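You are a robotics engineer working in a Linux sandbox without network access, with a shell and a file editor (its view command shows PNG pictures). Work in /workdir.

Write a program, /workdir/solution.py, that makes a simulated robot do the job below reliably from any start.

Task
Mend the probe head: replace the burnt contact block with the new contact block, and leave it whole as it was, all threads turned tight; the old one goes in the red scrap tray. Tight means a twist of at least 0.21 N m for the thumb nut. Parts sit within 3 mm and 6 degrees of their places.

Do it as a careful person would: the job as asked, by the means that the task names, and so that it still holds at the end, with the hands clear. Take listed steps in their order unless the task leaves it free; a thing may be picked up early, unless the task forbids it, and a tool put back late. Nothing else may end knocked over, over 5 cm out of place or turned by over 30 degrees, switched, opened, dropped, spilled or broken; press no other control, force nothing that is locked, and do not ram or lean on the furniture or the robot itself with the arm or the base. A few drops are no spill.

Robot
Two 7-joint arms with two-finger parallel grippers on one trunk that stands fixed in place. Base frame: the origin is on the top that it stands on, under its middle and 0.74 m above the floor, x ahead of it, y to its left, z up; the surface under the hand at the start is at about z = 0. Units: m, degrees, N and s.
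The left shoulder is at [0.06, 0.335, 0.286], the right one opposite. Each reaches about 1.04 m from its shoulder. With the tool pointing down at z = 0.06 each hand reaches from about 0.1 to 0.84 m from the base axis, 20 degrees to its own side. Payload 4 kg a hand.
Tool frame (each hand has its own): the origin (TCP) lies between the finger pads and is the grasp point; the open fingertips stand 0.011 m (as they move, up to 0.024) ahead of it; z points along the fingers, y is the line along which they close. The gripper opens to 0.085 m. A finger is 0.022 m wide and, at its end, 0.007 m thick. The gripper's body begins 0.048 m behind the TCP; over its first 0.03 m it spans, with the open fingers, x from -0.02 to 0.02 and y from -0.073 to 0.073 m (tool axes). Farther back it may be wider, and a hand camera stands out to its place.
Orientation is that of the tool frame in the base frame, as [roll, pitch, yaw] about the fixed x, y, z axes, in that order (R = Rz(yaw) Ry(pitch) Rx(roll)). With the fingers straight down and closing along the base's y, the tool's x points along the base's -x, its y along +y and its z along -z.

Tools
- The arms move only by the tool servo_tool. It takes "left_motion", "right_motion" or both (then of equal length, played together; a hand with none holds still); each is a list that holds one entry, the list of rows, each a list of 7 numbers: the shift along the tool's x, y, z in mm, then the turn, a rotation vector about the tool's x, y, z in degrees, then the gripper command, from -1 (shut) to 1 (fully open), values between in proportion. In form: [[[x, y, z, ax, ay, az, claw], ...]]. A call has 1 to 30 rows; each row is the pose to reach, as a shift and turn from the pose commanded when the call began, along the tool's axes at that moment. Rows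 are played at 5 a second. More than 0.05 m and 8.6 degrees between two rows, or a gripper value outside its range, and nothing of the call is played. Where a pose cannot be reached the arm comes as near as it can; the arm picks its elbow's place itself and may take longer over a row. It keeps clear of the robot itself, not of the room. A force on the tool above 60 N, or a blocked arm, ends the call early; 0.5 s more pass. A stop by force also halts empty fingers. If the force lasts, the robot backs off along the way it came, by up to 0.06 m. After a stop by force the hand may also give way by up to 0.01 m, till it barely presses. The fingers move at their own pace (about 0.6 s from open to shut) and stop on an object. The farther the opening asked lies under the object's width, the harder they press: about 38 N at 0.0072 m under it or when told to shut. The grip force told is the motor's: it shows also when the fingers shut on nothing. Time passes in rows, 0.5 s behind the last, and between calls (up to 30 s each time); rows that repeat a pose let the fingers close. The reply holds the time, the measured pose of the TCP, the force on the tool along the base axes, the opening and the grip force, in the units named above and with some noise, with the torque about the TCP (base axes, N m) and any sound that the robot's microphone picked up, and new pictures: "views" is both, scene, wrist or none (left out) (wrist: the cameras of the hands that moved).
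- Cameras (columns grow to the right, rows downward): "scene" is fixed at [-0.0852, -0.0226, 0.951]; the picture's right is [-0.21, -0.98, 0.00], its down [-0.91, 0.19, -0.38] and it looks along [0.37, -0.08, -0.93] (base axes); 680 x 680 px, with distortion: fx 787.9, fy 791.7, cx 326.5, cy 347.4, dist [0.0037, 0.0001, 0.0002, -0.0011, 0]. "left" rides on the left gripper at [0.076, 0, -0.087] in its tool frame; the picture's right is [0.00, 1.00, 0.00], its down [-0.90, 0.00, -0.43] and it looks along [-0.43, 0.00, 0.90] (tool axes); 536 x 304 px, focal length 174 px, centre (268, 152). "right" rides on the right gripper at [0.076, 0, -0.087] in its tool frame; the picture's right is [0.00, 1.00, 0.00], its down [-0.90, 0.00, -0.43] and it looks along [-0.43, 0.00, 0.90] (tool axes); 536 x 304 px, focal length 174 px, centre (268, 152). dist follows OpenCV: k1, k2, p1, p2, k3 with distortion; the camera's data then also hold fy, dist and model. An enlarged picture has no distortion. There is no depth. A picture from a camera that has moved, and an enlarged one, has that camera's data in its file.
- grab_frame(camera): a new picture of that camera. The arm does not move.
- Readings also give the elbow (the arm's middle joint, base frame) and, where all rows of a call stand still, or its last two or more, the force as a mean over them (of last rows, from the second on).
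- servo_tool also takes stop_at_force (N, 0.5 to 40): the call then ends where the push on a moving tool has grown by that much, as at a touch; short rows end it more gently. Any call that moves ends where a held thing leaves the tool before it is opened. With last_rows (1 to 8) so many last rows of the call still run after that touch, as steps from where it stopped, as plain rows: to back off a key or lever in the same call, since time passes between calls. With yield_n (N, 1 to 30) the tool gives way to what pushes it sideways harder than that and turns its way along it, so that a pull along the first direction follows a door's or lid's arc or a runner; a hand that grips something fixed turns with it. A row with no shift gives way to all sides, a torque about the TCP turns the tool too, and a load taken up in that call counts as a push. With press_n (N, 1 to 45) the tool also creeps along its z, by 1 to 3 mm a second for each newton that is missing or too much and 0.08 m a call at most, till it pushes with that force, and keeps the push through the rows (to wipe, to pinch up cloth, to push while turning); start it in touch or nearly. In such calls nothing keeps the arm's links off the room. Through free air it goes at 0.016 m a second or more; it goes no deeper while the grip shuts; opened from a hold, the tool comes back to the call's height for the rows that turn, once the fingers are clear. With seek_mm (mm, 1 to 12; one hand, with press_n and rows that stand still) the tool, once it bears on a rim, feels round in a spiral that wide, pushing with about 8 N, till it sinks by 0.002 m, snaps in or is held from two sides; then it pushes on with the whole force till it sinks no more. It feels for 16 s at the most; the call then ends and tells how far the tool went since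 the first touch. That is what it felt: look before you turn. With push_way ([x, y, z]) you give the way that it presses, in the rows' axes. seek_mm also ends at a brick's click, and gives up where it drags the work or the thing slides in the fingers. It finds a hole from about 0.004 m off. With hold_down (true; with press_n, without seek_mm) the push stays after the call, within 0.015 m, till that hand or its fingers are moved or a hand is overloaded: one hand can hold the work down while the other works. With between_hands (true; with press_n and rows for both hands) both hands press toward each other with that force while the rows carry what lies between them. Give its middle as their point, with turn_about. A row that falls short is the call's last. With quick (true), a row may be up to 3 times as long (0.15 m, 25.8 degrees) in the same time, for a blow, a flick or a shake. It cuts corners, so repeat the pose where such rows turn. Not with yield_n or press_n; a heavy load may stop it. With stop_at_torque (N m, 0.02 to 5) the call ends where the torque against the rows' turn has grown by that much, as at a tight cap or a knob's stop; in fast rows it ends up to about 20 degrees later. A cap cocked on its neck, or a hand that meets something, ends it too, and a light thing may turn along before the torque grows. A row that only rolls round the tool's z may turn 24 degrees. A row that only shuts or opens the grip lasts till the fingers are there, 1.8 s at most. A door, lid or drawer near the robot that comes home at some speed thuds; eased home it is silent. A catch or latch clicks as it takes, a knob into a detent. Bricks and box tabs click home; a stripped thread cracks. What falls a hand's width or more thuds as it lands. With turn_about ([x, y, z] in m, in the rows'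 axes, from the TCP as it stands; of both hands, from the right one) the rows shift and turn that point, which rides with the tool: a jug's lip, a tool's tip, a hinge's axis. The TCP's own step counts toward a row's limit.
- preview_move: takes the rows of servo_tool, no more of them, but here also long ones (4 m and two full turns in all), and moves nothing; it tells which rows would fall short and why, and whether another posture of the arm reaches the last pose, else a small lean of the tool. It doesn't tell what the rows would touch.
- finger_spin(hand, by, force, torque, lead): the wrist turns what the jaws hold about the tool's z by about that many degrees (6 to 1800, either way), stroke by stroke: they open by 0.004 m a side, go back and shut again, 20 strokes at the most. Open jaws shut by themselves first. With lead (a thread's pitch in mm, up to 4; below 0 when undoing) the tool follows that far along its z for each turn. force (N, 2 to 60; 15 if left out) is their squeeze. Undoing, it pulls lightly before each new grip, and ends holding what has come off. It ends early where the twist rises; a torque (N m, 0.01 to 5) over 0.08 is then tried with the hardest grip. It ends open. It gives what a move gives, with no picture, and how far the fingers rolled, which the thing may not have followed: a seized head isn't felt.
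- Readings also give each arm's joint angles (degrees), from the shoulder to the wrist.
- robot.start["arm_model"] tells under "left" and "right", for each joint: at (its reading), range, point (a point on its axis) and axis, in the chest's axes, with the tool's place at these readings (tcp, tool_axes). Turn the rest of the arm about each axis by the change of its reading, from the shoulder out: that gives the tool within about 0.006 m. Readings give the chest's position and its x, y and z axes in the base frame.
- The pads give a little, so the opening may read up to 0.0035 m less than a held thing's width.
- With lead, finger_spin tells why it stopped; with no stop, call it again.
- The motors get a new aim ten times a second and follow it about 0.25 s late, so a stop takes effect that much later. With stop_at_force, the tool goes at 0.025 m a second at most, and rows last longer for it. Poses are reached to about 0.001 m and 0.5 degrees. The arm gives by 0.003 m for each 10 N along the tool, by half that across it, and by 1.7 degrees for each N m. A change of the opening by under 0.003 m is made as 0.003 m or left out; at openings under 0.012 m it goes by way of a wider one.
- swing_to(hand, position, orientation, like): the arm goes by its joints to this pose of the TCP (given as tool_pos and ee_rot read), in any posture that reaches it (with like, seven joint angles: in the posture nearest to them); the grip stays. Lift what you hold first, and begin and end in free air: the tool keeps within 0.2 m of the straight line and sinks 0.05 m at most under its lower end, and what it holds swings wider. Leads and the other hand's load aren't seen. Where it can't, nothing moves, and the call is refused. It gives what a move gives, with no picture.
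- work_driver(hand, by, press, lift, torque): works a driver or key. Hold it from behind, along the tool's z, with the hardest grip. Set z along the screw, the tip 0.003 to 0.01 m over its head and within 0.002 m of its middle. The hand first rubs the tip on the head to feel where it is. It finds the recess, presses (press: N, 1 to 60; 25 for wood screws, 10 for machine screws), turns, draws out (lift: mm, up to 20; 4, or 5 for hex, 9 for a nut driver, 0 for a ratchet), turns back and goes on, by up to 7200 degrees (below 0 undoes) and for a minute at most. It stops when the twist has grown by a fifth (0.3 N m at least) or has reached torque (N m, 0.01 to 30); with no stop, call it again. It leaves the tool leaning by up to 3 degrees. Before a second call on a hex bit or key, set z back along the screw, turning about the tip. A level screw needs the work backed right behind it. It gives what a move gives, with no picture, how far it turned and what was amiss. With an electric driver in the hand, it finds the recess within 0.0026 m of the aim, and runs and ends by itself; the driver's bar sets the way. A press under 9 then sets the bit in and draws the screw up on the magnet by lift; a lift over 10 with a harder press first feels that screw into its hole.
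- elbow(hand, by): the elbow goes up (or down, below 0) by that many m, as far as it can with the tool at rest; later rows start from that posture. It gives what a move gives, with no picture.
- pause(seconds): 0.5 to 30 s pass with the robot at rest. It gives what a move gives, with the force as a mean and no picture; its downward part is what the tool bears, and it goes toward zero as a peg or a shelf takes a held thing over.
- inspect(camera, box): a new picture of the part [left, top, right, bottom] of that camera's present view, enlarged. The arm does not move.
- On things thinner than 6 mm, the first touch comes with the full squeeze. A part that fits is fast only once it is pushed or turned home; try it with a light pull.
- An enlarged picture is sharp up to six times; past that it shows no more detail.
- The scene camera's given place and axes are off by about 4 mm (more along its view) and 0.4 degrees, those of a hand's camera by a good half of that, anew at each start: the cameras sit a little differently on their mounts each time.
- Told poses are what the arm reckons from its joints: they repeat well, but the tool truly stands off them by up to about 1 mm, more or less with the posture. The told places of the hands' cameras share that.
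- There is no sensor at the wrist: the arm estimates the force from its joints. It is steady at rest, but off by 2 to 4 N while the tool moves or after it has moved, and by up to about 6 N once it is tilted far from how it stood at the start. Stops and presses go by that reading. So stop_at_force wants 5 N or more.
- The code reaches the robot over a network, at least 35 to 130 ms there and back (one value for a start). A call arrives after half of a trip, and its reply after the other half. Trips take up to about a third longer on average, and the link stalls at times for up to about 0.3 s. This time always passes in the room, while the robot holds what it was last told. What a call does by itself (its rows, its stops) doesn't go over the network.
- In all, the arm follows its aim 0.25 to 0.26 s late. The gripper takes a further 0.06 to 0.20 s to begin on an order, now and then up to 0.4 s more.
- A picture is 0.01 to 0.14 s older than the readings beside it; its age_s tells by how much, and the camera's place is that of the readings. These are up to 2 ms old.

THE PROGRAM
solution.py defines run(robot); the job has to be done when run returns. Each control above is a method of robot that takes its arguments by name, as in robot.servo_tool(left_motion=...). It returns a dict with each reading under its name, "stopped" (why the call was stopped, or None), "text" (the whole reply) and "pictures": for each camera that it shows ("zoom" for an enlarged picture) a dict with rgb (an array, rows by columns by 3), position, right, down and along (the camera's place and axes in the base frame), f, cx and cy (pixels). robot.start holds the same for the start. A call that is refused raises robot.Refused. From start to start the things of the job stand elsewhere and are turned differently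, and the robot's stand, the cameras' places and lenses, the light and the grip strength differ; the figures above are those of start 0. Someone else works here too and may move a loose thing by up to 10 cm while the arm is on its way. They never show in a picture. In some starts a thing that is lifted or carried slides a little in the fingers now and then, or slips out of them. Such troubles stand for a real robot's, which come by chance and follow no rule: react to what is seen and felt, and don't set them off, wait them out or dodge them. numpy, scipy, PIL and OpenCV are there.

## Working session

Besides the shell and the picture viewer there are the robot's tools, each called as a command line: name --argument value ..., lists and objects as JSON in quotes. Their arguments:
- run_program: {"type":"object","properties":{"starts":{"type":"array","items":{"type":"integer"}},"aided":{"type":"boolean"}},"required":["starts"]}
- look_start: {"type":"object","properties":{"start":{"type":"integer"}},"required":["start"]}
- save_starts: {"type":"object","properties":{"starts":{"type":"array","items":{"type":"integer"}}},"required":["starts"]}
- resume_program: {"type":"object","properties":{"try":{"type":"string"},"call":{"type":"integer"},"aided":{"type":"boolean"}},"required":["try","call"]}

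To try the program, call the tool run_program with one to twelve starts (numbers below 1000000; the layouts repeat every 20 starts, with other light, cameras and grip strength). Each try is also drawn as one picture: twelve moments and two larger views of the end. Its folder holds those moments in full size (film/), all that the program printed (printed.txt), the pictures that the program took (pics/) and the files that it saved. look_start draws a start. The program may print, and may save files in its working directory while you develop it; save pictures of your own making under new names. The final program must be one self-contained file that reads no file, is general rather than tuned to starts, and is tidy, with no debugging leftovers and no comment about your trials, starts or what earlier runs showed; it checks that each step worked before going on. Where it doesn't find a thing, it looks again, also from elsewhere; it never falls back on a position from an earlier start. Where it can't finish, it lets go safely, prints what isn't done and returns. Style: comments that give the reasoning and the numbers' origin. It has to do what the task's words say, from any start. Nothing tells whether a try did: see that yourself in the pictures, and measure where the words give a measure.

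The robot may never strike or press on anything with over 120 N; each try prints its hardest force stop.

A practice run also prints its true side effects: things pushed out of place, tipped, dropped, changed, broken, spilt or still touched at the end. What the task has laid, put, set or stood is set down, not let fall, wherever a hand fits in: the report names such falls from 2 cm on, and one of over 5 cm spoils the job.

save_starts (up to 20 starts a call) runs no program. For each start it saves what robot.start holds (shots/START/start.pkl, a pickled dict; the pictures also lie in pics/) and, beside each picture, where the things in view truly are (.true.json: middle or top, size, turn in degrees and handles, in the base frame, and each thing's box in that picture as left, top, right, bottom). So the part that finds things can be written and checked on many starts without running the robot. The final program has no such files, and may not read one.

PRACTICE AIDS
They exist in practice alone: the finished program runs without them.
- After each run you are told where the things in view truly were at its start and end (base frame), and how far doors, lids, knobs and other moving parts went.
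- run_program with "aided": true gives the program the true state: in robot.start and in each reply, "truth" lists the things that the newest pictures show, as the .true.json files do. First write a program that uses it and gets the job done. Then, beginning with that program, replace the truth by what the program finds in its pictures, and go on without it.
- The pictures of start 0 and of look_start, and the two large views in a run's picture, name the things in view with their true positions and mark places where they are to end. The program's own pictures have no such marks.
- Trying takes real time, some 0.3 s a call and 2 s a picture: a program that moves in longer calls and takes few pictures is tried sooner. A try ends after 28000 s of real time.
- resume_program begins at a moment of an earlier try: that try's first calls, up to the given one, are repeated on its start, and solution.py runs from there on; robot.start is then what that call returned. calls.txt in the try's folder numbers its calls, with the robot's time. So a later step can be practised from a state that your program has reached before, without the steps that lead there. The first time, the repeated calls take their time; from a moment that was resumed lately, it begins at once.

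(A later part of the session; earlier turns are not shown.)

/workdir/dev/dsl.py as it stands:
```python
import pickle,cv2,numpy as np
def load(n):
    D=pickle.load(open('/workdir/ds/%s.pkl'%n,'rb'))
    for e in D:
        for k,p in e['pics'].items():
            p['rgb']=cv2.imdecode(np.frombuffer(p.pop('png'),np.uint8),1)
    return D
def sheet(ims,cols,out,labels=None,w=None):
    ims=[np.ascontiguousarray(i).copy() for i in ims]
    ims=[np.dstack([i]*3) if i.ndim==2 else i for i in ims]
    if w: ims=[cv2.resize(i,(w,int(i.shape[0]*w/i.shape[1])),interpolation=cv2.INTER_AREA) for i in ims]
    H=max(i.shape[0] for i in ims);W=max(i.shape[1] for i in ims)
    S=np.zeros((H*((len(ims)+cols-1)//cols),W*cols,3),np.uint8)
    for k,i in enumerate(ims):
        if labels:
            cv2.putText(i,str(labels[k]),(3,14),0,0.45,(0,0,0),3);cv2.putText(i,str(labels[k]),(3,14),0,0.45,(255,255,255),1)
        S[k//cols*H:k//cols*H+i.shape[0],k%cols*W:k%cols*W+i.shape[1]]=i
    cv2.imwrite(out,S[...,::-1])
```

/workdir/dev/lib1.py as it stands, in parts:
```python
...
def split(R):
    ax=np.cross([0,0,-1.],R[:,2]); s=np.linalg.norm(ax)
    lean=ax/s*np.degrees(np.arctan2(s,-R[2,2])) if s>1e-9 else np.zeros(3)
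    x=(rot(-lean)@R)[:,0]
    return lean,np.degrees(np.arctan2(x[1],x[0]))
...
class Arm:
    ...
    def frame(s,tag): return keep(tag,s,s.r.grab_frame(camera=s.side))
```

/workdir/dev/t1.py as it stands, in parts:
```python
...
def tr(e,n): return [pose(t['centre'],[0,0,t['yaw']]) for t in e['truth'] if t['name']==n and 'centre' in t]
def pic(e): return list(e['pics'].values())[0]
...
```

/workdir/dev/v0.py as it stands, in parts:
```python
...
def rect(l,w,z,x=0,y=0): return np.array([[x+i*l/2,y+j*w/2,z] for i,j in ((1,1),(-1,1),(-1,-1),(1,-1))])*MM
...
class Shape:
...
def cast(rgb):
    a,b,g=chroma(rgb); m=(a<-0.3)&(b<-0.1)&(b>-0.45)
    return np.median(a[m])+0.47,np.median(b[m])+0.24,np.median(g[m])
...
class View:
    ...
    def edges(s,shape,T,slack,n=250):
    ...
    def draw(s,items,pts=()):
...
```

View /tmp/a.png

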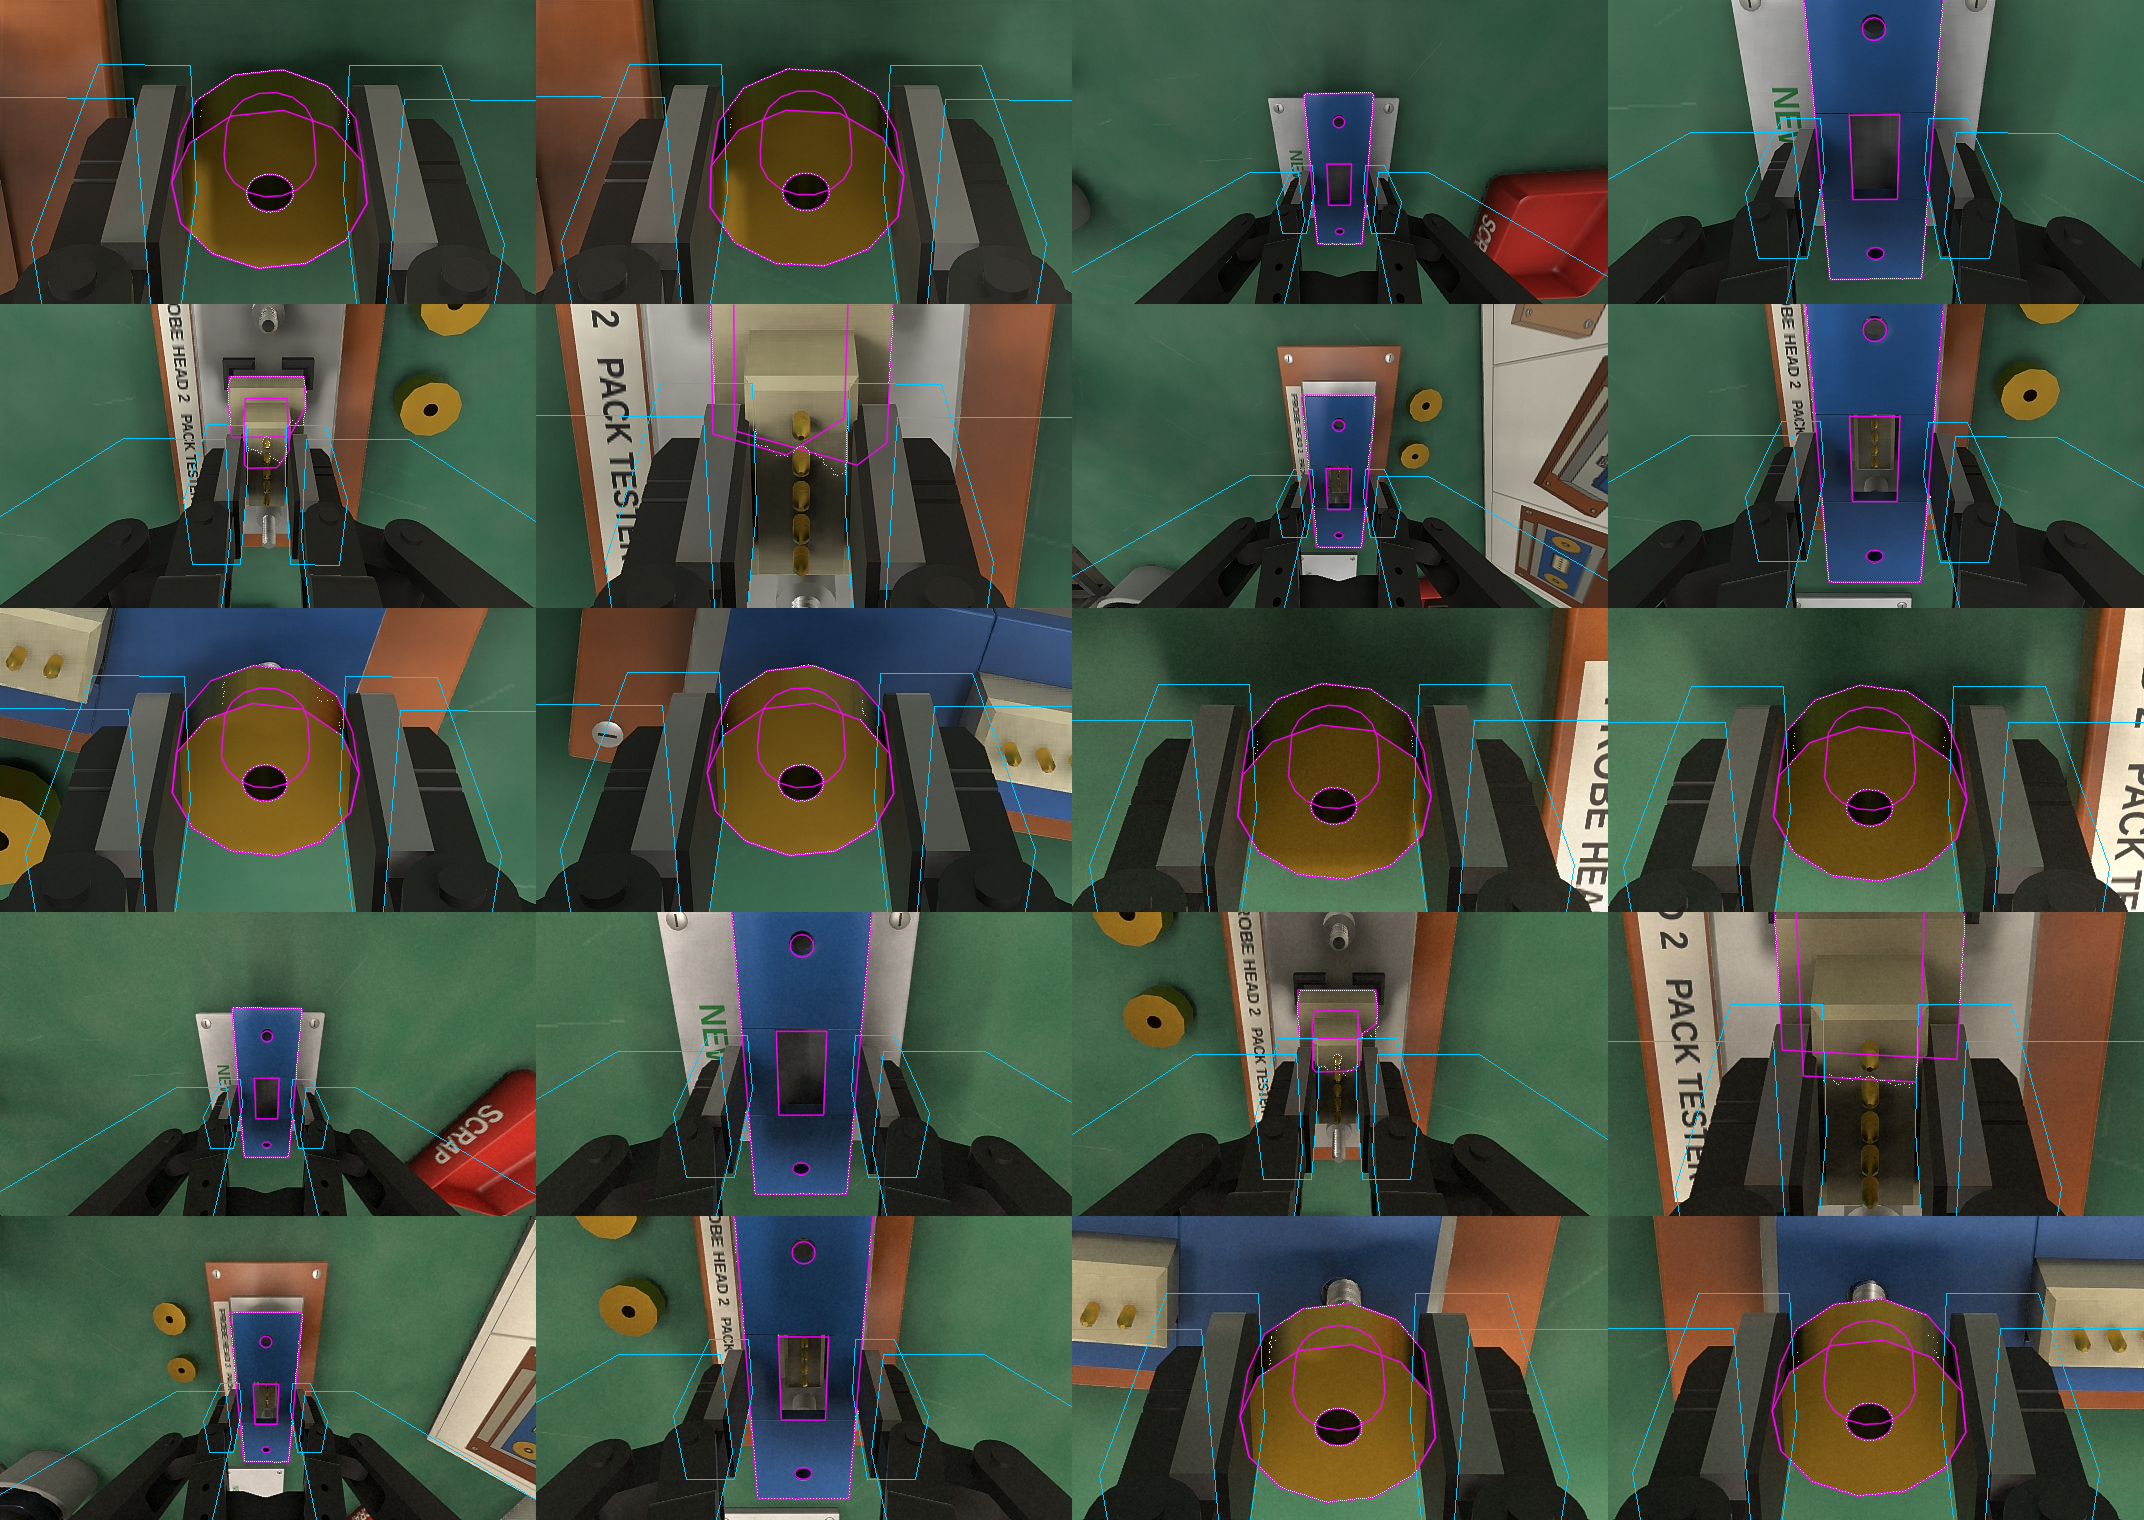

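```bash
cd /workdir/dev; cat > t5.py <<'E'
from t1 import *
import json
T=pickle.load(open('../shots/0/start.pkl','rb'))
for s in ('left','right'):
    m=T['arm_model'][s]; print(m.keys())
    for k,v in m.items():
        if isinstance(v,list) and isinstance(v[0],dict):
            for j in v: print(j)
        else: print(k,v)
ims=[]
for n in (0,9,12):
    D=load('017_start%d'%n); L=tr(D[0],'leaflet')[0]; L[2,3]=0; TR=tr(D[0],'red scrap tray')[0]
    sh=Shape('x',[[rect(420,0,0,0,-96),rect(420,0,265,0,0)],[rect(420,0,0,0,96),rect(420,0,265,0,0)]]); tray=Shape('x',[[rect(140,110,15),rect(126,96,-15)]])
    for e in [e for e in D if e['tag'] in ('raised','parked','high')]:
        v=View(pic(e),(0,0,1)); ims.append(v.draw([(sh,L),(tray,TR)]))
sheet(ims,4,'/tmp/a.png')
E
python3 t5.py
```

```text
dict_keys(['at', 'range', 'point', 'axis', 'slides', 'tcp', 'tool_axes'])
at [4.88, 22.35, -35.92, 82.21, 13.1, 79.67, 138.89]
range [[-175.0, 175.0], [-126.0, 126.0], [-175.0, 175.0], [2.0, 145.0], [-175.0, 175.0], [-117.0, 117.0], [-175.0, 175.0]]
point [[0.06, 0.33, -0.1283], [0.0605, 0.3354, 0.0], [0.1407, 0.3349, 0.1946], [0.2165, 0.3232, 0.3906], [0.3671, 0.1836, 0.3546], [0.4455, 0.1149, 0.3355], [0.4453, 0.1148, 0.1681]]
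axis [[0.0, 0.0, -1.0], [0.0852, 0.9964, 0.0], [0.3788, -0.0324, 0.9249], [0.6097, 0.7606, -0.2231], [0.7412, -0.6468, -0.1798], [0.6575, 0.7535, 0.0], [-0.0004, 0.0003, -1.0]]
slides [False, False, False, False, False, False, False]
tcp [0.4453, 0.1149, 0.026]
tool_axes [[-1.0, -0.0001, 0.0004], [-0.0001, 1.0, 0.0003], [-0.0004, 0.0003, -1.0]]
dict_keys(['at', 'range', 'point', 'axis', 'slides', 'tcp', 'tool_axes'])
at [39.96, 24.24, 65.51, 98.25, -23.04, 72.57, -149.24]
range [[-175.0, 175.0], [-126.0, 126.0], [-175.0, 175.0], [2.0, 145.0], [-175.0, 175.0], [-117.0, 117.0], [-175.0, 175.0]]
point [[0.06, -0.33, -0.1283], [0.0635, -0.3341, 0.0], [0.1337, -0.2835, 0.1919], [0.2023, -0.2226, 0.3813], [0.3756, -0.3189, 0.3166], [0.4625, -0.3705, 0.2849], [0.4627, -0.3704, 0.1174]]
axis [[0.0, 0.0, 1.0], [-0.6423, 0.7665, 0.0], [-0.3146, -0.2637, -0.9119], [0.3698, 0.8507, -0.3736], [-0.82, 0.4879, 0.2992], [0.5113, 0.8594, -0.0001], [-0.0002, 0.0003, 1.0]]
slides [False, False, False, False, False, False, False]
tcp [0.4627, -0.3704, -0.0246]
tool_axes [[-1.0, -0.0003, -0.0002], [-0.0003, 1.0, -0.0003], [0.0002, -0.0003, -1.0]]
```

View /tmp/a.png

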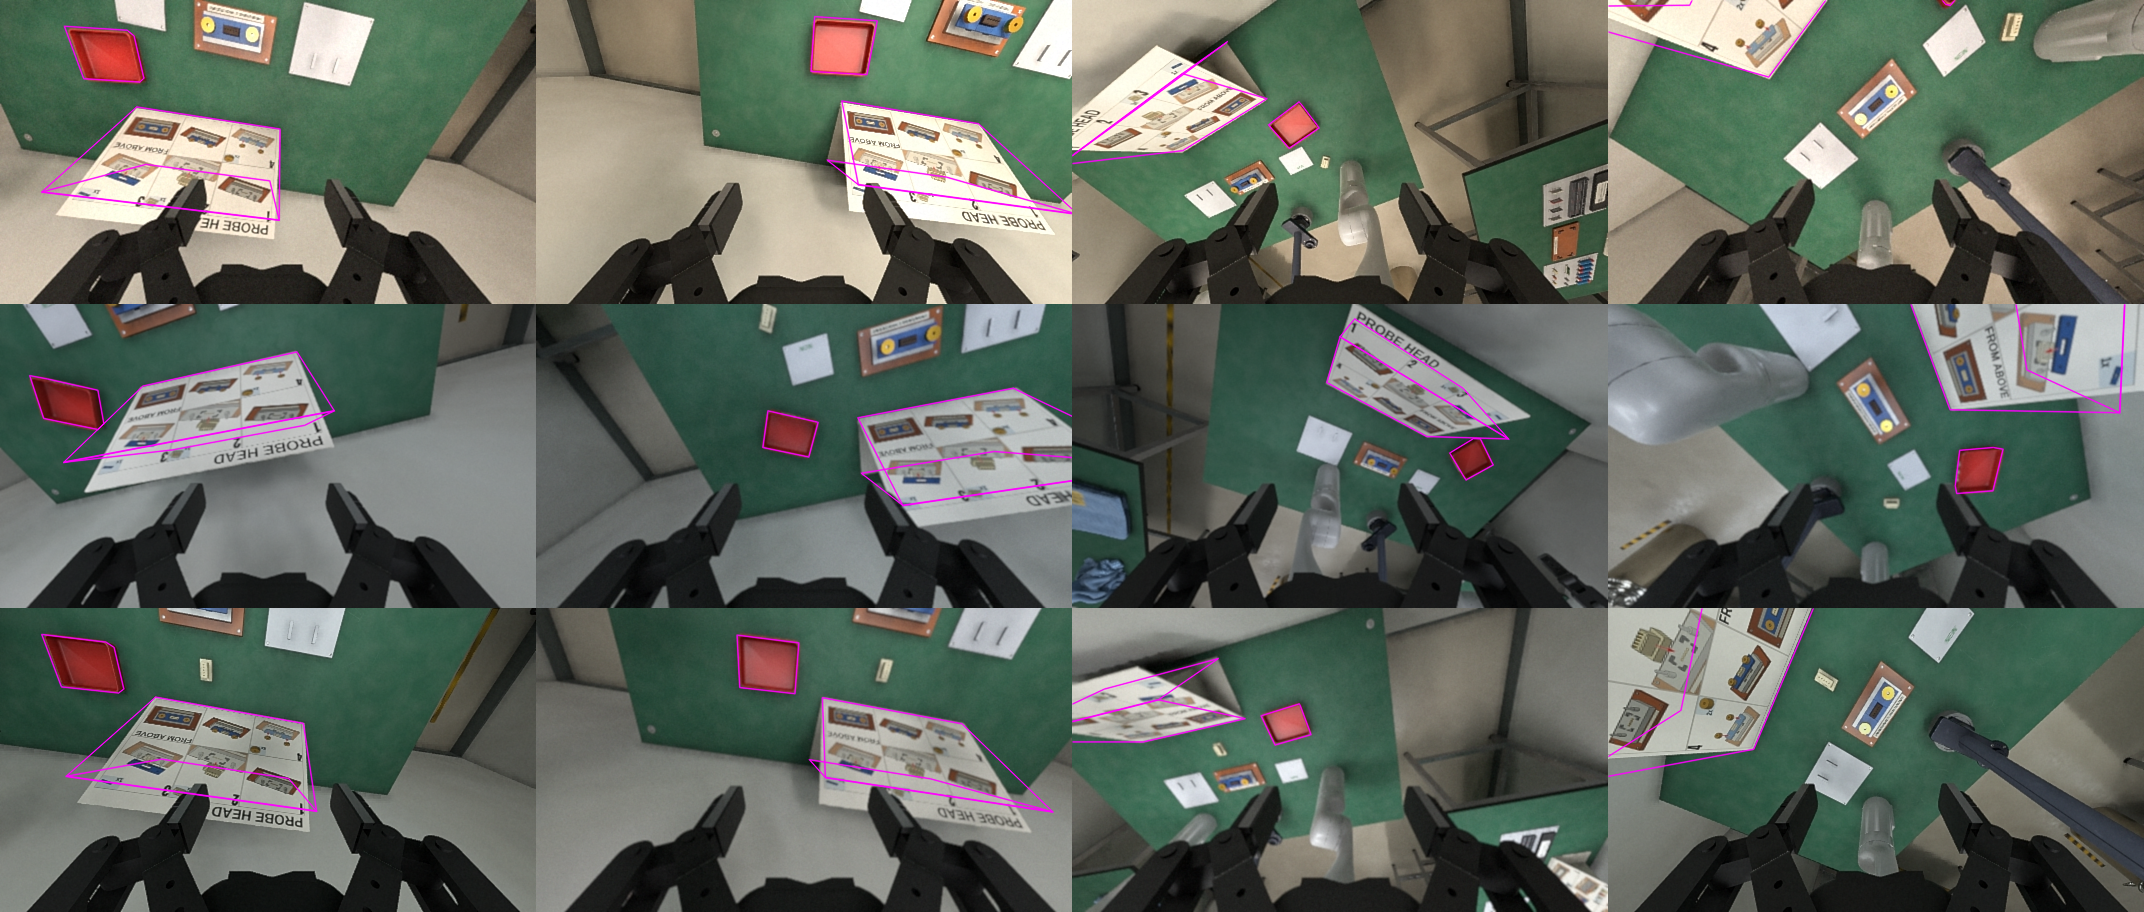

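```bash
cd /workdir/dev; cat > p1.py <<'E'
"""Mend the probe head: swap its burnt contact block for the new one.

One arm does the work while the other waits out of the way.  The nuts and the
clamp plate are laid on free mat, the burnt block is set in the tray, and the
head is built up again.  Every move of a part is the same loop: look, pick,
carry, set down by touch, look again.  So a part that was moved, slid in the
fingers or fell is simply found anew and, if need be, stood upright first.

Poses are 4 x 4 matrices in the base frame, in m and degrees.  Sizes of things
are in mm and were measured by laying these models over enlarged pictures.
"""
from itertools import product

import cv2
import numpy as np
from numpy.linalg import inv, norm
from scipy import ndimage
from scipy.spatial.transform import Rotation

MM = 0.001
UP = np.array([0.0, 0.0, 1.0])


class Trouble(Exception):
    """A step did not work out: the caller looks and tries again, or gives up."""


# ---------------------------------------------------------------- geometry

def wrap(angle, period=360.0):
    return (angle + period / 2) % period - period / 2


def pose(shift=(0, 0, 0), turn=(0, 0, 0)):
    """The pose with this origin and this rotation vector."""
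    T = np.eye(4)
    T[:3, :3] = cv2.Rodrigues(np.radians(np.array(turn, float)))[0]
    T[:3, 3] = shift
    return T


def level(point, yaw=0.0):
    return pose(point, (0, 0, yaw))


def nudge(x):
    """A small motion from six numbers of like size: mm, then degrees."""
    return pose(x[:3] * MM, x[3:6])


def shifted(T, by):
    return pose(by) @ T


def apply(T, points):
    return np.asarray(points, float) @ T[:3, :3].T + T[:3, 3]


def bearing(vector):
    return np.degrees(np.arctan2(vector[1], vector[0]))


def tilt_of(T):
    return np.degrees(np.arccos(np.clip(T[2, 2], -1, 1)))


def turn_of(T):
    return Rotation.from_matrix(T[:3, :3]).as_rotvec(degrees=True)


def apart(A, B):
    return norm(A[:3, 3] - B[:3, 3])


def rect(length, width, z, y=0.0):
    """The corners of a level rectangle given in mm."""
    signs = ((1, 1), (-1, 1), (-1, -1), (1, -1))
    return np.array([[i * length / 2, y + j * width / 2, z] for i, j in signs]) * MM


def ring(diameter, z, x=0.0):
    """The corners of a level twelve-sided ring given in mm."""
    angle = np.radians(np.arange(0, 360, 30))
    return np.c_[x + diameter / 2 * np.cos(angle), diameter / 2 * np.sin(angle), [z] * 12] * MM


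def outside(corners, points):
    """How far 2-D points lie outside the convex hull of the corners (inside: below 0)."""
    hull = corners[cv2.convexHull(corners.astype(np.float32), returnPoints=False)[:, 0]]
    edge = np.vstack([hull[1:], hull[:1]]) - hull
    normal = edge[:, ::-1] * [1, -1] / (np.hypot(*edge.T)[:, None] + 1e-12)
    return (normal @ np.atleast_2d(points).T - (normal * hull).sum(1)[:, None]).max(0)


def solve(misfit, spread, scales):
    """Robust Gauss-Newton from zero.

    Misfits well beyond the present scale count as outliers; the scales shrink
    as the fit closes in.  spread is how far each unknown is expected to go: a
    weak pull back to zero settles whatever the data leave open.
    """
    x = np.zeros(len(spread))
    for scale in scales:
        pull = (2 * scale / np.array(spread, float)) ** 2
        for _ in range(8):
            r = misfit(x)
            J = np.array([(misfit(x + d) - r) / 0.01 for d in 0.01 * np.eye(len(x))])
            weight = 1 / (1 + (r / scale) ** 2) ** 2
            step = np.linalg.solve((J * weight) @ J.T + np.diag(pull), J @ (weight * r) + pull * x)
            x -= step
            if abs(step).max() < 0.05 * scale:
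                break
    return x


# ---------------------------------------------------------------- the things

class Shape:
    """A kind of thing, about the middle of its bounding box.

    solids: convex pieces that together give its outline.
    rims:   level outlines that show as edges on the upper (z > 0) or lower side.
    rests:  turns from upright in which it can lie on a table.
    period: the turn about z after which it looks the same.
    grips:  (bearing of the closing line, width, middle of the gripped faces,
            lowest z for a finger, reluctance), in degrees and mm.
    """

    def __init__(self, colour, solids, rims=(), rests=(), period=180, grips=()):
        self.colour, self.rims, self.period, self.grips = colour, rims, period, grips
        self.solids = [np.vstack(solid) for solid in solids]
        self.rests = [(0, 0, 0), *rests]
        self.corners = np.vstack(self.solids)
        self.half = abs(self.corners).max(0)
        self.radius = norm(self.corners, axis=1).max()

    def foot(self, T):
        return apply(T, self.corners)[:, 2].min()


def contact_block(colour):
    """A flange 48 x 28 x 12 under a chamfered tower 36 x 16 x 16; the pins are left out.

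    Tipped over, it lies on the flange's side (90 degrees) or on flange and tower (110).
    """
    return Shape(
        colour,
        solids=[[rect(48, 28, -16.5), rect(48, 28, -4.5)],
                [rect(36, 16, -10), rect(36, 16, 10), rect(33, 13, 11.5)]],
        rims=[(rect(48, 28, -4.5), 1), (rect(36, 16, -4.5), 1), (rect(36, 16, 10), 1),
              (rect(33, 13, 11.5), 1), (rect(48, 28, -16.5), -1)],
        rests=[(90, 0, 0), (110, 0, 0), (0, 90, 0), (0, 110, 0), (180, 0, 0)],
        grips=[(90, 16, (0, 0, 3), -3.5, 0), (0, 36, (0, 0, 3), -3.5, 25),
               (90, 28, (0, 0, -10.5), -99, 80), (0, 48, (0, 0, -10.5), -99, 80)])


NEW_BLOCK, BURNT_BLOCK = contact_block("cream"), contact_block("brown")
# A twelve-sided disc 28 x 11 on a collar 14 x 5.
NUT = Shape(
    "brass",
    solids=[[ring(28.1, 8), ring(28.1, -3)], [ring(14, 0), ring(14, -8)]],
    rims=[(ring(28.1, 8), 1), (ring(6.7, 8), 1),
          (ring(28.1, -3), -1), (ring(14, -8), -1), (ring(6.7, -8), -1)],
    rests=[(90, 0, 0), (180, 0, 0)], period=30,
    grips=[(turn, 27, (0, 0, 2.5), lowest, reluctance) for turn in range(0, 180, 15)
           for lowest, reluctance in ((-6.5, 0), (-99, 30))])
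PLATE = Shape(
    "blue",
    solids=[[rect(128, 40, 3), rect(128, 40, -3)]],
    rims=[(rim, 1) for z in (3, -3) for rim in (rect(37, 17, z), ring(7, z, 48), ring(7, z, -48))]
    + [(rect(128, 40, 3), 1)],
    grips=[(90, 40, (x, 0, 0), -9, 2 * abs(x)) for x in (0, 25, -25, 50, -50)])
TRAY = Shape("red", solids=[[rect(140, 100, 15), rect(130, 110, 15), rect(124, 94, -15)]])

STUD = 0.048        # the studs stand this far to either side of the head's middle
NUT_HOME = 0.050    # heights of the parts' middles on the head
NUT_ON_TIP = 0.056
PLATE_HOME = 0.039
BLOCK_HOME = 0.041  # its sprung contacts hold it 1 mm up until it is clamped
# The leaflet is a card 420 wide that leans back from its foot, the x axis of its frame.
LEAFLET = np.vstack([rect(420, 0, 0), rect(420, 0, 265, y=153), rect(420, 0, 0, y=193)])


# ---------------------------------------------------------------- seeing

# Colours as rules on a = ln(R/G) and b = ln(B/G), both 0 for white, and on the
# brightness g as a multiple of the mat's.  The limits lie between the measured
# values: mat (-0.47, -0.24), blue (-0.5, 0.47), red (1.2, -0.1), the head's orange
# board (0.45, -0.4), brass (0.2, -1.0), cream (0.03, -0.19), paper (0.02, -0.07),
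# brown (0.16, -0.13).  Brass mirrors the room, but always takes the blue out of it.
MAT = (-0.47, -0.24)
COLOURS = {
    "mat": lambda a, b, g: (a < -0.27) & (b < -0.05) & (b > -0.42),
    "blue": lambda a, b, g: (a < -0.1) & (b > 0.15),
    "red": lambda a, b, g: (a > 0.45) & (b > -0.35 * a),
    "brass": lambda a, b, g: b < np.where(g > 2, -0.35, -0.45) - np.maximum(a, -0.4 * a),
    "cream": lambda a, b, g: (abs(a - 0.02) < 0.13) & (b < -0.11) & (b > -0.42) & (g > 0.6),
    "brown": lambda a, b, g: (a > 0.07) & (a < 0.45) & (b < 0) & (b > -0.4) & (g < 0.85),
}


def chroma(rgb):
    smooth = cv2.GaussianBlur(np.float32(rgb), (0, 0), 0.8) + 4  # the 4 calms the grain in black
    red, green, blue = cv2.split(smooth)
    return np.log(red / green), np.log(blue / green), green


class Camera:
    """A camera's colour cast, read off the green mat, and the error of its told place."""

    def __init__(self, robot, name):
        self.robot, self.name = robot, name
        self.error = np.eye(4)
        picture = robot.start["pictures"][name]
        a, b, g = chroma(picture["rgb"])
        mat = COLOURS["mat"](a, b, g)
        if not mat.any():
            raise Trouble(f"the {name} camera does not see the bench")
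        self.cast = np.median(a[mat]) - MAT[0], np.median(b[mat]) - MAT[1], np.median(g[mat])
        self.first = View(picture, self)

    def whole(self):
        return View(self.robot.grab_frame(camera=self.name)["pictures"][self.name], self)

    def enlarged(self, pixels):
        """The part of the view that holds these pixels, enlarged six times at most."""
        size = self.first.size
        low, high = np.clip(pixels.min(0), 0, size), np.clip(pixels.max(0), 0, size)
        half = size / 2 * np.clip(((high - low) / size).max(), 1 / 6, 1)
        middle = np.clip((low + high) / 2, half, size - half)
        box = [int(round(edge)) for edge in (*(middle - half), *(middle + half))]
        return View(self.robot.inspect(camera=self.name, box=box)["pictures"]["zoom"], self)


class View:
    """One picture with its pinhole camera.  Distortion is under a pixel and is ignored."""

    def __init__(self, picture, camera):
        self.rgb = np.asarray(picture["rgb"])
        self.size = np.array(self.rgb.shape[1::-1])
        told = np.eye(4)
        told[:3] = np.transpose([picture[key] for key in ("right", "down", "along", "position")])
        self.pose = told @ camera.error
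        self.focal = np.array([picture["f"], picture.get("fy", picture["f"])])
        self.centre = np.array([picture["cx"], picture["cy"]]) - 0.5
        a, b, g = chroma(self.rgb)
        self.chroma = a - camera.cast[0], b - camera.cast[1], g / camera.cast[2]
        self.hidden = np.zeros(a.shape, bool)

    def pixels(self, local):
        return local[..., :2] / np.maximum(local[..., 2:], 0.005) * self.focal + self.centre

    def project(self, points):
        return self.pixels(apply(inv(self.pose), points))

    def rays(self, pixels):
        flat = (np.atleast_2d(pixels) - self.centre) / self.focal
        return np.c_[flat, np.ones(len(flat))] @ self.pose[:3, :3].T

    def onto(self, pixels, z):
        """Where the rays through these pixels meet the height z."""
        rays = self.rays(pixels)
        return self.pose[:3, 3] + rays * (z - self.pose[2, 3]) / np.minimum(rays[:, 2:], -0.01)

    def per_mm(self, point):
        return self.focal[0] * MM / max(apply(inv(self.pose), point)[2], 0.02)

    def cover(self, solids):
        """The pixels that these convex solids cover."""
        mask = np.zeros(self.hidden.shape, np.uint8)
        for solid in solids:
            cv2.fillConvexPoly(mask, cv2.convexHull(np.int32(np.round(self.project(solid)))), 1)
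        return mask > 0

    def mask(self, colour):
        return COLOURS[colour](*self.chroma) & ~self.hidden

    def shows(self, mask, points):
        """For each point, whether it falls on this mask."""
        u, v = np.moveaxis(np.int32(np.clip(np.round(self.project(points)), -1, self.size)), -1, 0)
        return np.pad(mask, 1)[v + 1, u + 1]

    def blobs(self, shape):
        """(likeness, rough pose) of each patch of the shape's colour and about its size."""
        mask = cv2.morphologyEx(np.uint8(self.mask(shape.colour)), cv2.MORPH_OPEN, np.ones((3, 3)))
        count, labels = cv2.connectedComponents(cv2.dilate(mask, np.ones((3, 3))))
        mat = self.mask("mat")
        for label in range(1, count):
            patch = np.uint8(labels == label)
            points = self.onto(np.argwhere(patch & mask)[:, ::-1], 0.02)
            middle, sides, yaw = cv2.minAreaRect(np.float32(points[:, :2]))
            # Seen aslant, partly hidden or tipped over, a thing may look twice or half its size.
            unlike = abs(np.log((np.sort(sides) + MM) / (2 * shape.half[1::-1]))).max()
            if unlike < 0.9:
                T = level((*middle, 0.02), yaw + 90 * (sides[1] > sides[0]))
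                around = self.cover([apply(T, ring(2 * shape.radius / MM + 90, 0))])
                yield mat[around].sum() / max(around.sum(), 1) - unlike / 2, T


class Sighting:
    """What one view shows of a shape near a rough pose: its patch and its sharp edges."""

    def __init__(self, view, shape, rough, slack):
        self.view, self.shape = view, shape
        scale = view.per_mm(rough[:3, 3])
        core = view.cover([apply(rough, shape.corners)])
        near = cv2.distanceTransform(np.uint8(~core), cv2.DIST_L2, 3) < slack / MM * scale
        mask = cv2.morphologyEx(np.uint8(view.mask(shape.colour) & near), cv2.MORPH_OPEN,
                                np.ones((5, 5)))
        count, labels = cv2.connectedComponents(mask)
        share = np.bincount(labels[core], minlength=count) * (np.arange(count) > 0)
        self.patch = ndimage.binary_fill_holes((share > max(0.15 * share.max(), 20))[labels])
        points = self.sharp_edges(cv2.dilate(np.uint8(self.patch), np.ones((7, 7))) > 0)
        depth = cv2.distanceTransform(np.uint8(self.patch), cv2.DIST_L2, 3)
        on_outline = depth[tuple(np.int32(np.round(points)).T[::-1])] < 3
        # 200 points of each kind are plenty and keep the fits quick.
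        self.outline, inner = (p[::len(p) // 200 + 1] for p in (points[on_outline],
                                                                 points[~on_outline]))
        self.edges = np.vstack([self.outline, inner])

    def sharp_edges(self, region):
        """Edge points in the region, to a fraction of a pixel.  Soft shadows give none."""
        rgb = np.float32(self.view.rgb)
        down, right = np.gradient(cv2.GaussianBlur(rgb, (0, 0), 1.2), axis=(0, 1))
        slope = np.hypot(right, down)
        least = max(1.5, 3 * np.median(slope))  # the median slope is the camera's grain
        found = cv2.Canny(np.int16(64 * right), np.int16(64 * down), 64 * least, 128 * least,
                          L2gradient=True)
        usable = cv2.erode(np.uint8(~self.view.hidden), np.ones((7, 7)), borderValue=0)
        v, u = np.nonzero(found * usable * region)
        if not len(u):
            return np.zeros((0, 2))
        at = v, u, slope[v, u].argmax(1)
        normal = np.c_[right[at], down[at]] / slope[at][:, None]
        line = np.c_[u, v][:, None] + np.arange(-2, 2.1, 0.25)[:, None] * normal[:, None]
        # The lens blurs light, not grey values: undo the gamma, or bright things look larger.
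        light = cv2.GaussianBlur(rgb ** 2.2, (0, 0), 0.8)
        profile = cv2.remap(light, np.float32(line), None, cv2.INTER_CUBIC)
        rise = ndimage.gaussian_filter1d(norm(np.gradient(profile, axis=1), axis=2), 2, axis=1)
        return line[np.arange(len(u)), rise.argmax(1)]

    def misfit(self, T, fine):
        """Distances (mm) of the outline points, or of all edge points, from the shape at T."""
        view, points = self.view, self.edges if fine else self.outline
        local = inv(view.pose) @ T
        best = np.min([outside(view.pixels(apply(local, solid)), points)
                       for solid in self.shape.solids], axis=0)
        eye = inv(local)[2, 3]
        for rim, side in self.shape.rims if fine else ():
            if (eye - rim[0, 2]) * side > 0:
                distance = outside(view.pixels(apply(local, rim)), points)
                best = np.where(abs(distance) < abs(best), distance, best)
        return best * local[2, 3] / view.focal[0] / MM

    def agreement(self, T):
        """0 to 1: half for the overlap of patch and shape, half for edges within 0.4 mm."""
        model = self.view.cover([apply(T, s) for s in self.shape.solids]) & ~self.view.hidden
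        overlap = (model & self.patch).sum() / max((model | self.patch).sum(), 1)
        return (overlap + np.mean(abs(self.misfit(T, True)) < 0.4)) / 2


def fit(sightings, starts, spread):
    """(agreement, pose) of the best fit: the outline from each start, then all edges."""
    if min(len(s.outline) for s in sightings) < 20:
        return 0.0, starts[0]

    def improve(T, fine, scales):
        T = T @ nudge(solve(lambda x: np.hstack([s.misfit(T @ nudge(x), fine) for s in sightings]),
                            spread, scales))
        return np.mean([s.agreement(T) for s in sightings]), T

    rough = sorted((improve(T, False, (5, 1.5)) for T in starts), key=lambda r: -r[0])
    return max((improve(T, True, (1.0, 0.3)) for _, T in rough[:6]), key=lambda r: r[0])


def crossing(sightings):
    """The point nearest to the rays through the middles of the patches."""
    A, b = np.zeros((3, 3)), np.zeros(3)
    for s in sightings:
        ray = s.view.rays(np.argwhere(s.patch).mean(0)[::-1])[0]
        across = np.eye(3) - np.outer(ray, ray) / (ray @ ray)
        A, b = A + across, b + across @ s.view.pose[:3, 3]
    return np.linalg.solve(A, b)


class Bench:
    """Where bare mat was seen, how far the mat goes, and where the leaflet stands."""

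    CELL = 0.005

    def __init__(self, views):
        # The grid covers what the arms can reach ahead of the robot.
        self.cells = np.stack(np.mgrid[-0.2:1.0:self.CELL, -0.9:0.9:self.CELL, 0:1], -1)[:, :, 0]
        masks = [view.mask("mat") for view in views]

        def empty(z):  # a point with mat behind it, in any view, is empty
            seen = [view.shows(mask, self.cells + z * UP) for view, mask in zip(views, masks)]
            return np.any(seen, axis=0)

        labels, count = ndimage.label(ndimage.binary_opening(empty(0), iterations=2))
        if not count:
            raise Trouble("the mat is not in view")
        self.mat = labels == 1 + np.bincount(labels.ravel())[1:].argmax()  # not the next bench's
        self.border = cv2.convexHull(np.float32(self.cells[self.mat][:, :2]))[:, 0].astype(float)
        self.leaflet = self.find_leaflet({z: empty(z) for z in (0.0, 0.08, 0.16, 0.24)})

    def find_leaflet(self, empty):
        """The pose at which the card fills no empty point, with empty points all round it."""
        probes = [((x, -0.012, 0.0), 1) for x in np.linspace(-0.2, 0.2, 9)]
        for z in empty:
            back = 0.012 + z * 153 / 265
            probes += [((x, back, z), -2) for x in np.linspace(-0.198, 0.198, 9)]
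            probes += [((x, back, z), 1.5) for x in (-0.225, 0.225)]
        margin, (rows, columns) = 70, self.mat.shape
        empty = {z: np.pad(cv2.blur(np.float32(e), (3, 3)), margin) for z, e in empty.items()}
        on_bench = outside(self.border, self.cells[..., :2].reshape(-1, 2)) < -0.1
        best = []
        for yaw in range(0, 360, 2):
            turn, score = level((0, 0, 0), yaw), np.zeros(self.mat.shape, np.float32)
            for point, weight in probes:
                i, j = margin + np.int32(np.round(apply(turn, point)[:2] / self.CELL))
                score += weight * empty[point[2]][i:i + rows, j:j + columns]
            k = np.where(on_bench, score.ravel(), -np.inf).argmax()
            best.append((score.flat[k], level(self.cells.reshape(-1, 3)[k], yaw)))
        return max(best, key=lambda entry: entry[0])[1]

    def candidates(self, views, shape):
        """Rough poses at which the views may show the shape, likeliest first."""
        found = []
        for view in views:
            printed = view.cover([apply(self.leaflet, LEAFLET)])  # it shows the same parts
            found += [(likeness, T) for likeness, T in view.blobs(shape)
                      if not view.shows(printed, T[:3, 3]) and outside(self.border, T[:2, 3])[0] < 0]
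        return [T for _, T in sorted(found, key=lambda entry: -entry[0])]
E
cat > t6.py <<'E'
from dsl import *; from p1 import *; import json,time,types
np.set_printoptions(precision=2,suppress=True,linewidth=200)
S=[0]+list(range(2,20)); ims=[]
for s in S:
    T=pickle.load(open('../shots/%d/start.pkl'%s,'rb')); rb=types.SimpleNamespace(start=T)
    th={}
    for k in ('scene','left','right'):
        for t in json.load(open('../shots/%d/pics/000_%s.true.json'%(s,k)))['things']:
            if 'centre' in t: th[t['name']]=level(t['centre'],t['yaw'])
    V=[Camera(rb,k).first for k in ('scene','left','right')]
    t=time.time(); B=Bench(V); L=th['leaflet']@pose([0,-0.0965,-0.133]); d=inv(L)@B.leaflet
    o='%2d %.1fs leaf %s %d'%(s,time.time()-t,np.int32(d[:2,3]/MM),turn_of(d)[2])
    for n,sh in (('clamp plate',PLATE),('new contact block',NEW_BLOCK),('red scrap tray',TRAY)):
        c=B.candidates(V,sh); o+=' | '+' '.join('%d/%d'%(norm(x[:2,3]-th[n][:2,3])/MM,wrap(turn_of(inv(x)@th[n])[2],180)) for x in c[:5])
    print(o,'%.1f'%(time.time()-t))
    im=np.dstack([B.mat*150]*3).astype(np.uint8); f=lambda P:np.int32((P[:,:2]-B.cells[0,0,:2])/B.CELL)[:,::-1]
    cv2.polylines(im,[f(B.border)],True,(255,255,0)); cv2.polylines(im,[cv2.convexHull(f(apply(B.leaflet,LEAFLET)))],True,(255,0,0))
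    for p in f(np.array([[.06,.33],[.06,-.33],[0,0]])): cv2.circle(im,tuple(map(int,p)),10,(0,255,255))
    ims.append(im[::-1,::-1])
sheet(ims,5,'/tmp/a.png',S)
E
python3 t6.py
```

```text
 0 0.4s leaf [0 0] 0 | 5/0 14/0 | 16/0 379/38 | 12/0 7/-3 4/0 0.5
 2 0.4s leaf [2 0] 1 | 4/0 16/0 6/0 | 13/0 629/28 | 2/-1 11/0 9/-1 0.5
 3 0.4s leaf [3 3] 0 | 11/0 7/0 24/0 | 4/0 153/-68 | 4/0 6/0 4/0 0.4
 4 0.3s leaf [-2  6] -2 | 12/0 20/0 5/-1 | 4/0 | 2/0 6/0 63/-63 0.4
 5 0.3s leaf [10  3] -1 | 6/0 9/0 15/0 | 2/0 | 3/0 1/0 3/0 0.4
 6 0.3s leaf [1 1] 1 | 10/0 8/0 15/3 | 7/-1 8/16 426/0 | 5/0 7/0 34/-12 0.6
 7 0.4s leaf [-4 -3] 0 | 6/0 13/0 | 5/0 22/-81 | 4/0 1/0 0.4
 8 0.3s leaf [4 4] 2 | 12/0 6/0 12/0 | 3/0 5/0 5/2 166/30 | 1/0 0.5
 9 0.3s leaf [0 1] 1 | 7/0 32/0 | 1/0 25/71 321/50 295/71 | 3/0 3/0 6/0 0.4
10 0.3s leaf [1 5] 0 | 7/0 26/0 14/0 | 1/0 5/0 4/-2 149/25 | 2/0 3/0 17/0 0.4
11 0.3s leaf [-10   0] 0 | 9/0 11/-1 11/0 | 15/0 | 14/0 52/81 0.5
12 0.3s leaf [-4  4] 0 | 8/0 | 0/0 4/2 2/1 | 4/0 2/0 1/0 0.4
13 0.4s leaf [-3  0] -1 | 5/0 17/1 | 7/0 | 2/0 7/-1 15/0 0.5
14 0.3s leaf [-3  0] 0 | 5/0 24/0 16/0 | 3/0 344/29 | 2/0 3/0 0.4
15 0.3s leaf [1 4] 0 | 14/0 8/1 19/0 | 3/0 102/-17 | 6/0 5/0 9/0 0.4
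16 0.3s leaf [ 2 13] 0 | 4/0 16/0 34/0 | 9/-76 5/5 13/-87 821/-23 869/-43 | 4/0 18/0 0.4
17 0.3s leaf [-2  0] 0 | 8/0 7/0 24/0 | 4/0 4/0 351/40 4/0 214/40 | 3/0 4/0 58/-53 0.4
18 0.3s leaf [-4  4] 0 | 8/0 15/0 | 7/0 644/-29 682/-41 | 5/0 10/0 0.4
19 0.3s leaf [-1 -4] 0 | 5/0 13/7 16/0 | 4/0 102/-45 | 1/0 2/0 30/-65 0.4
```

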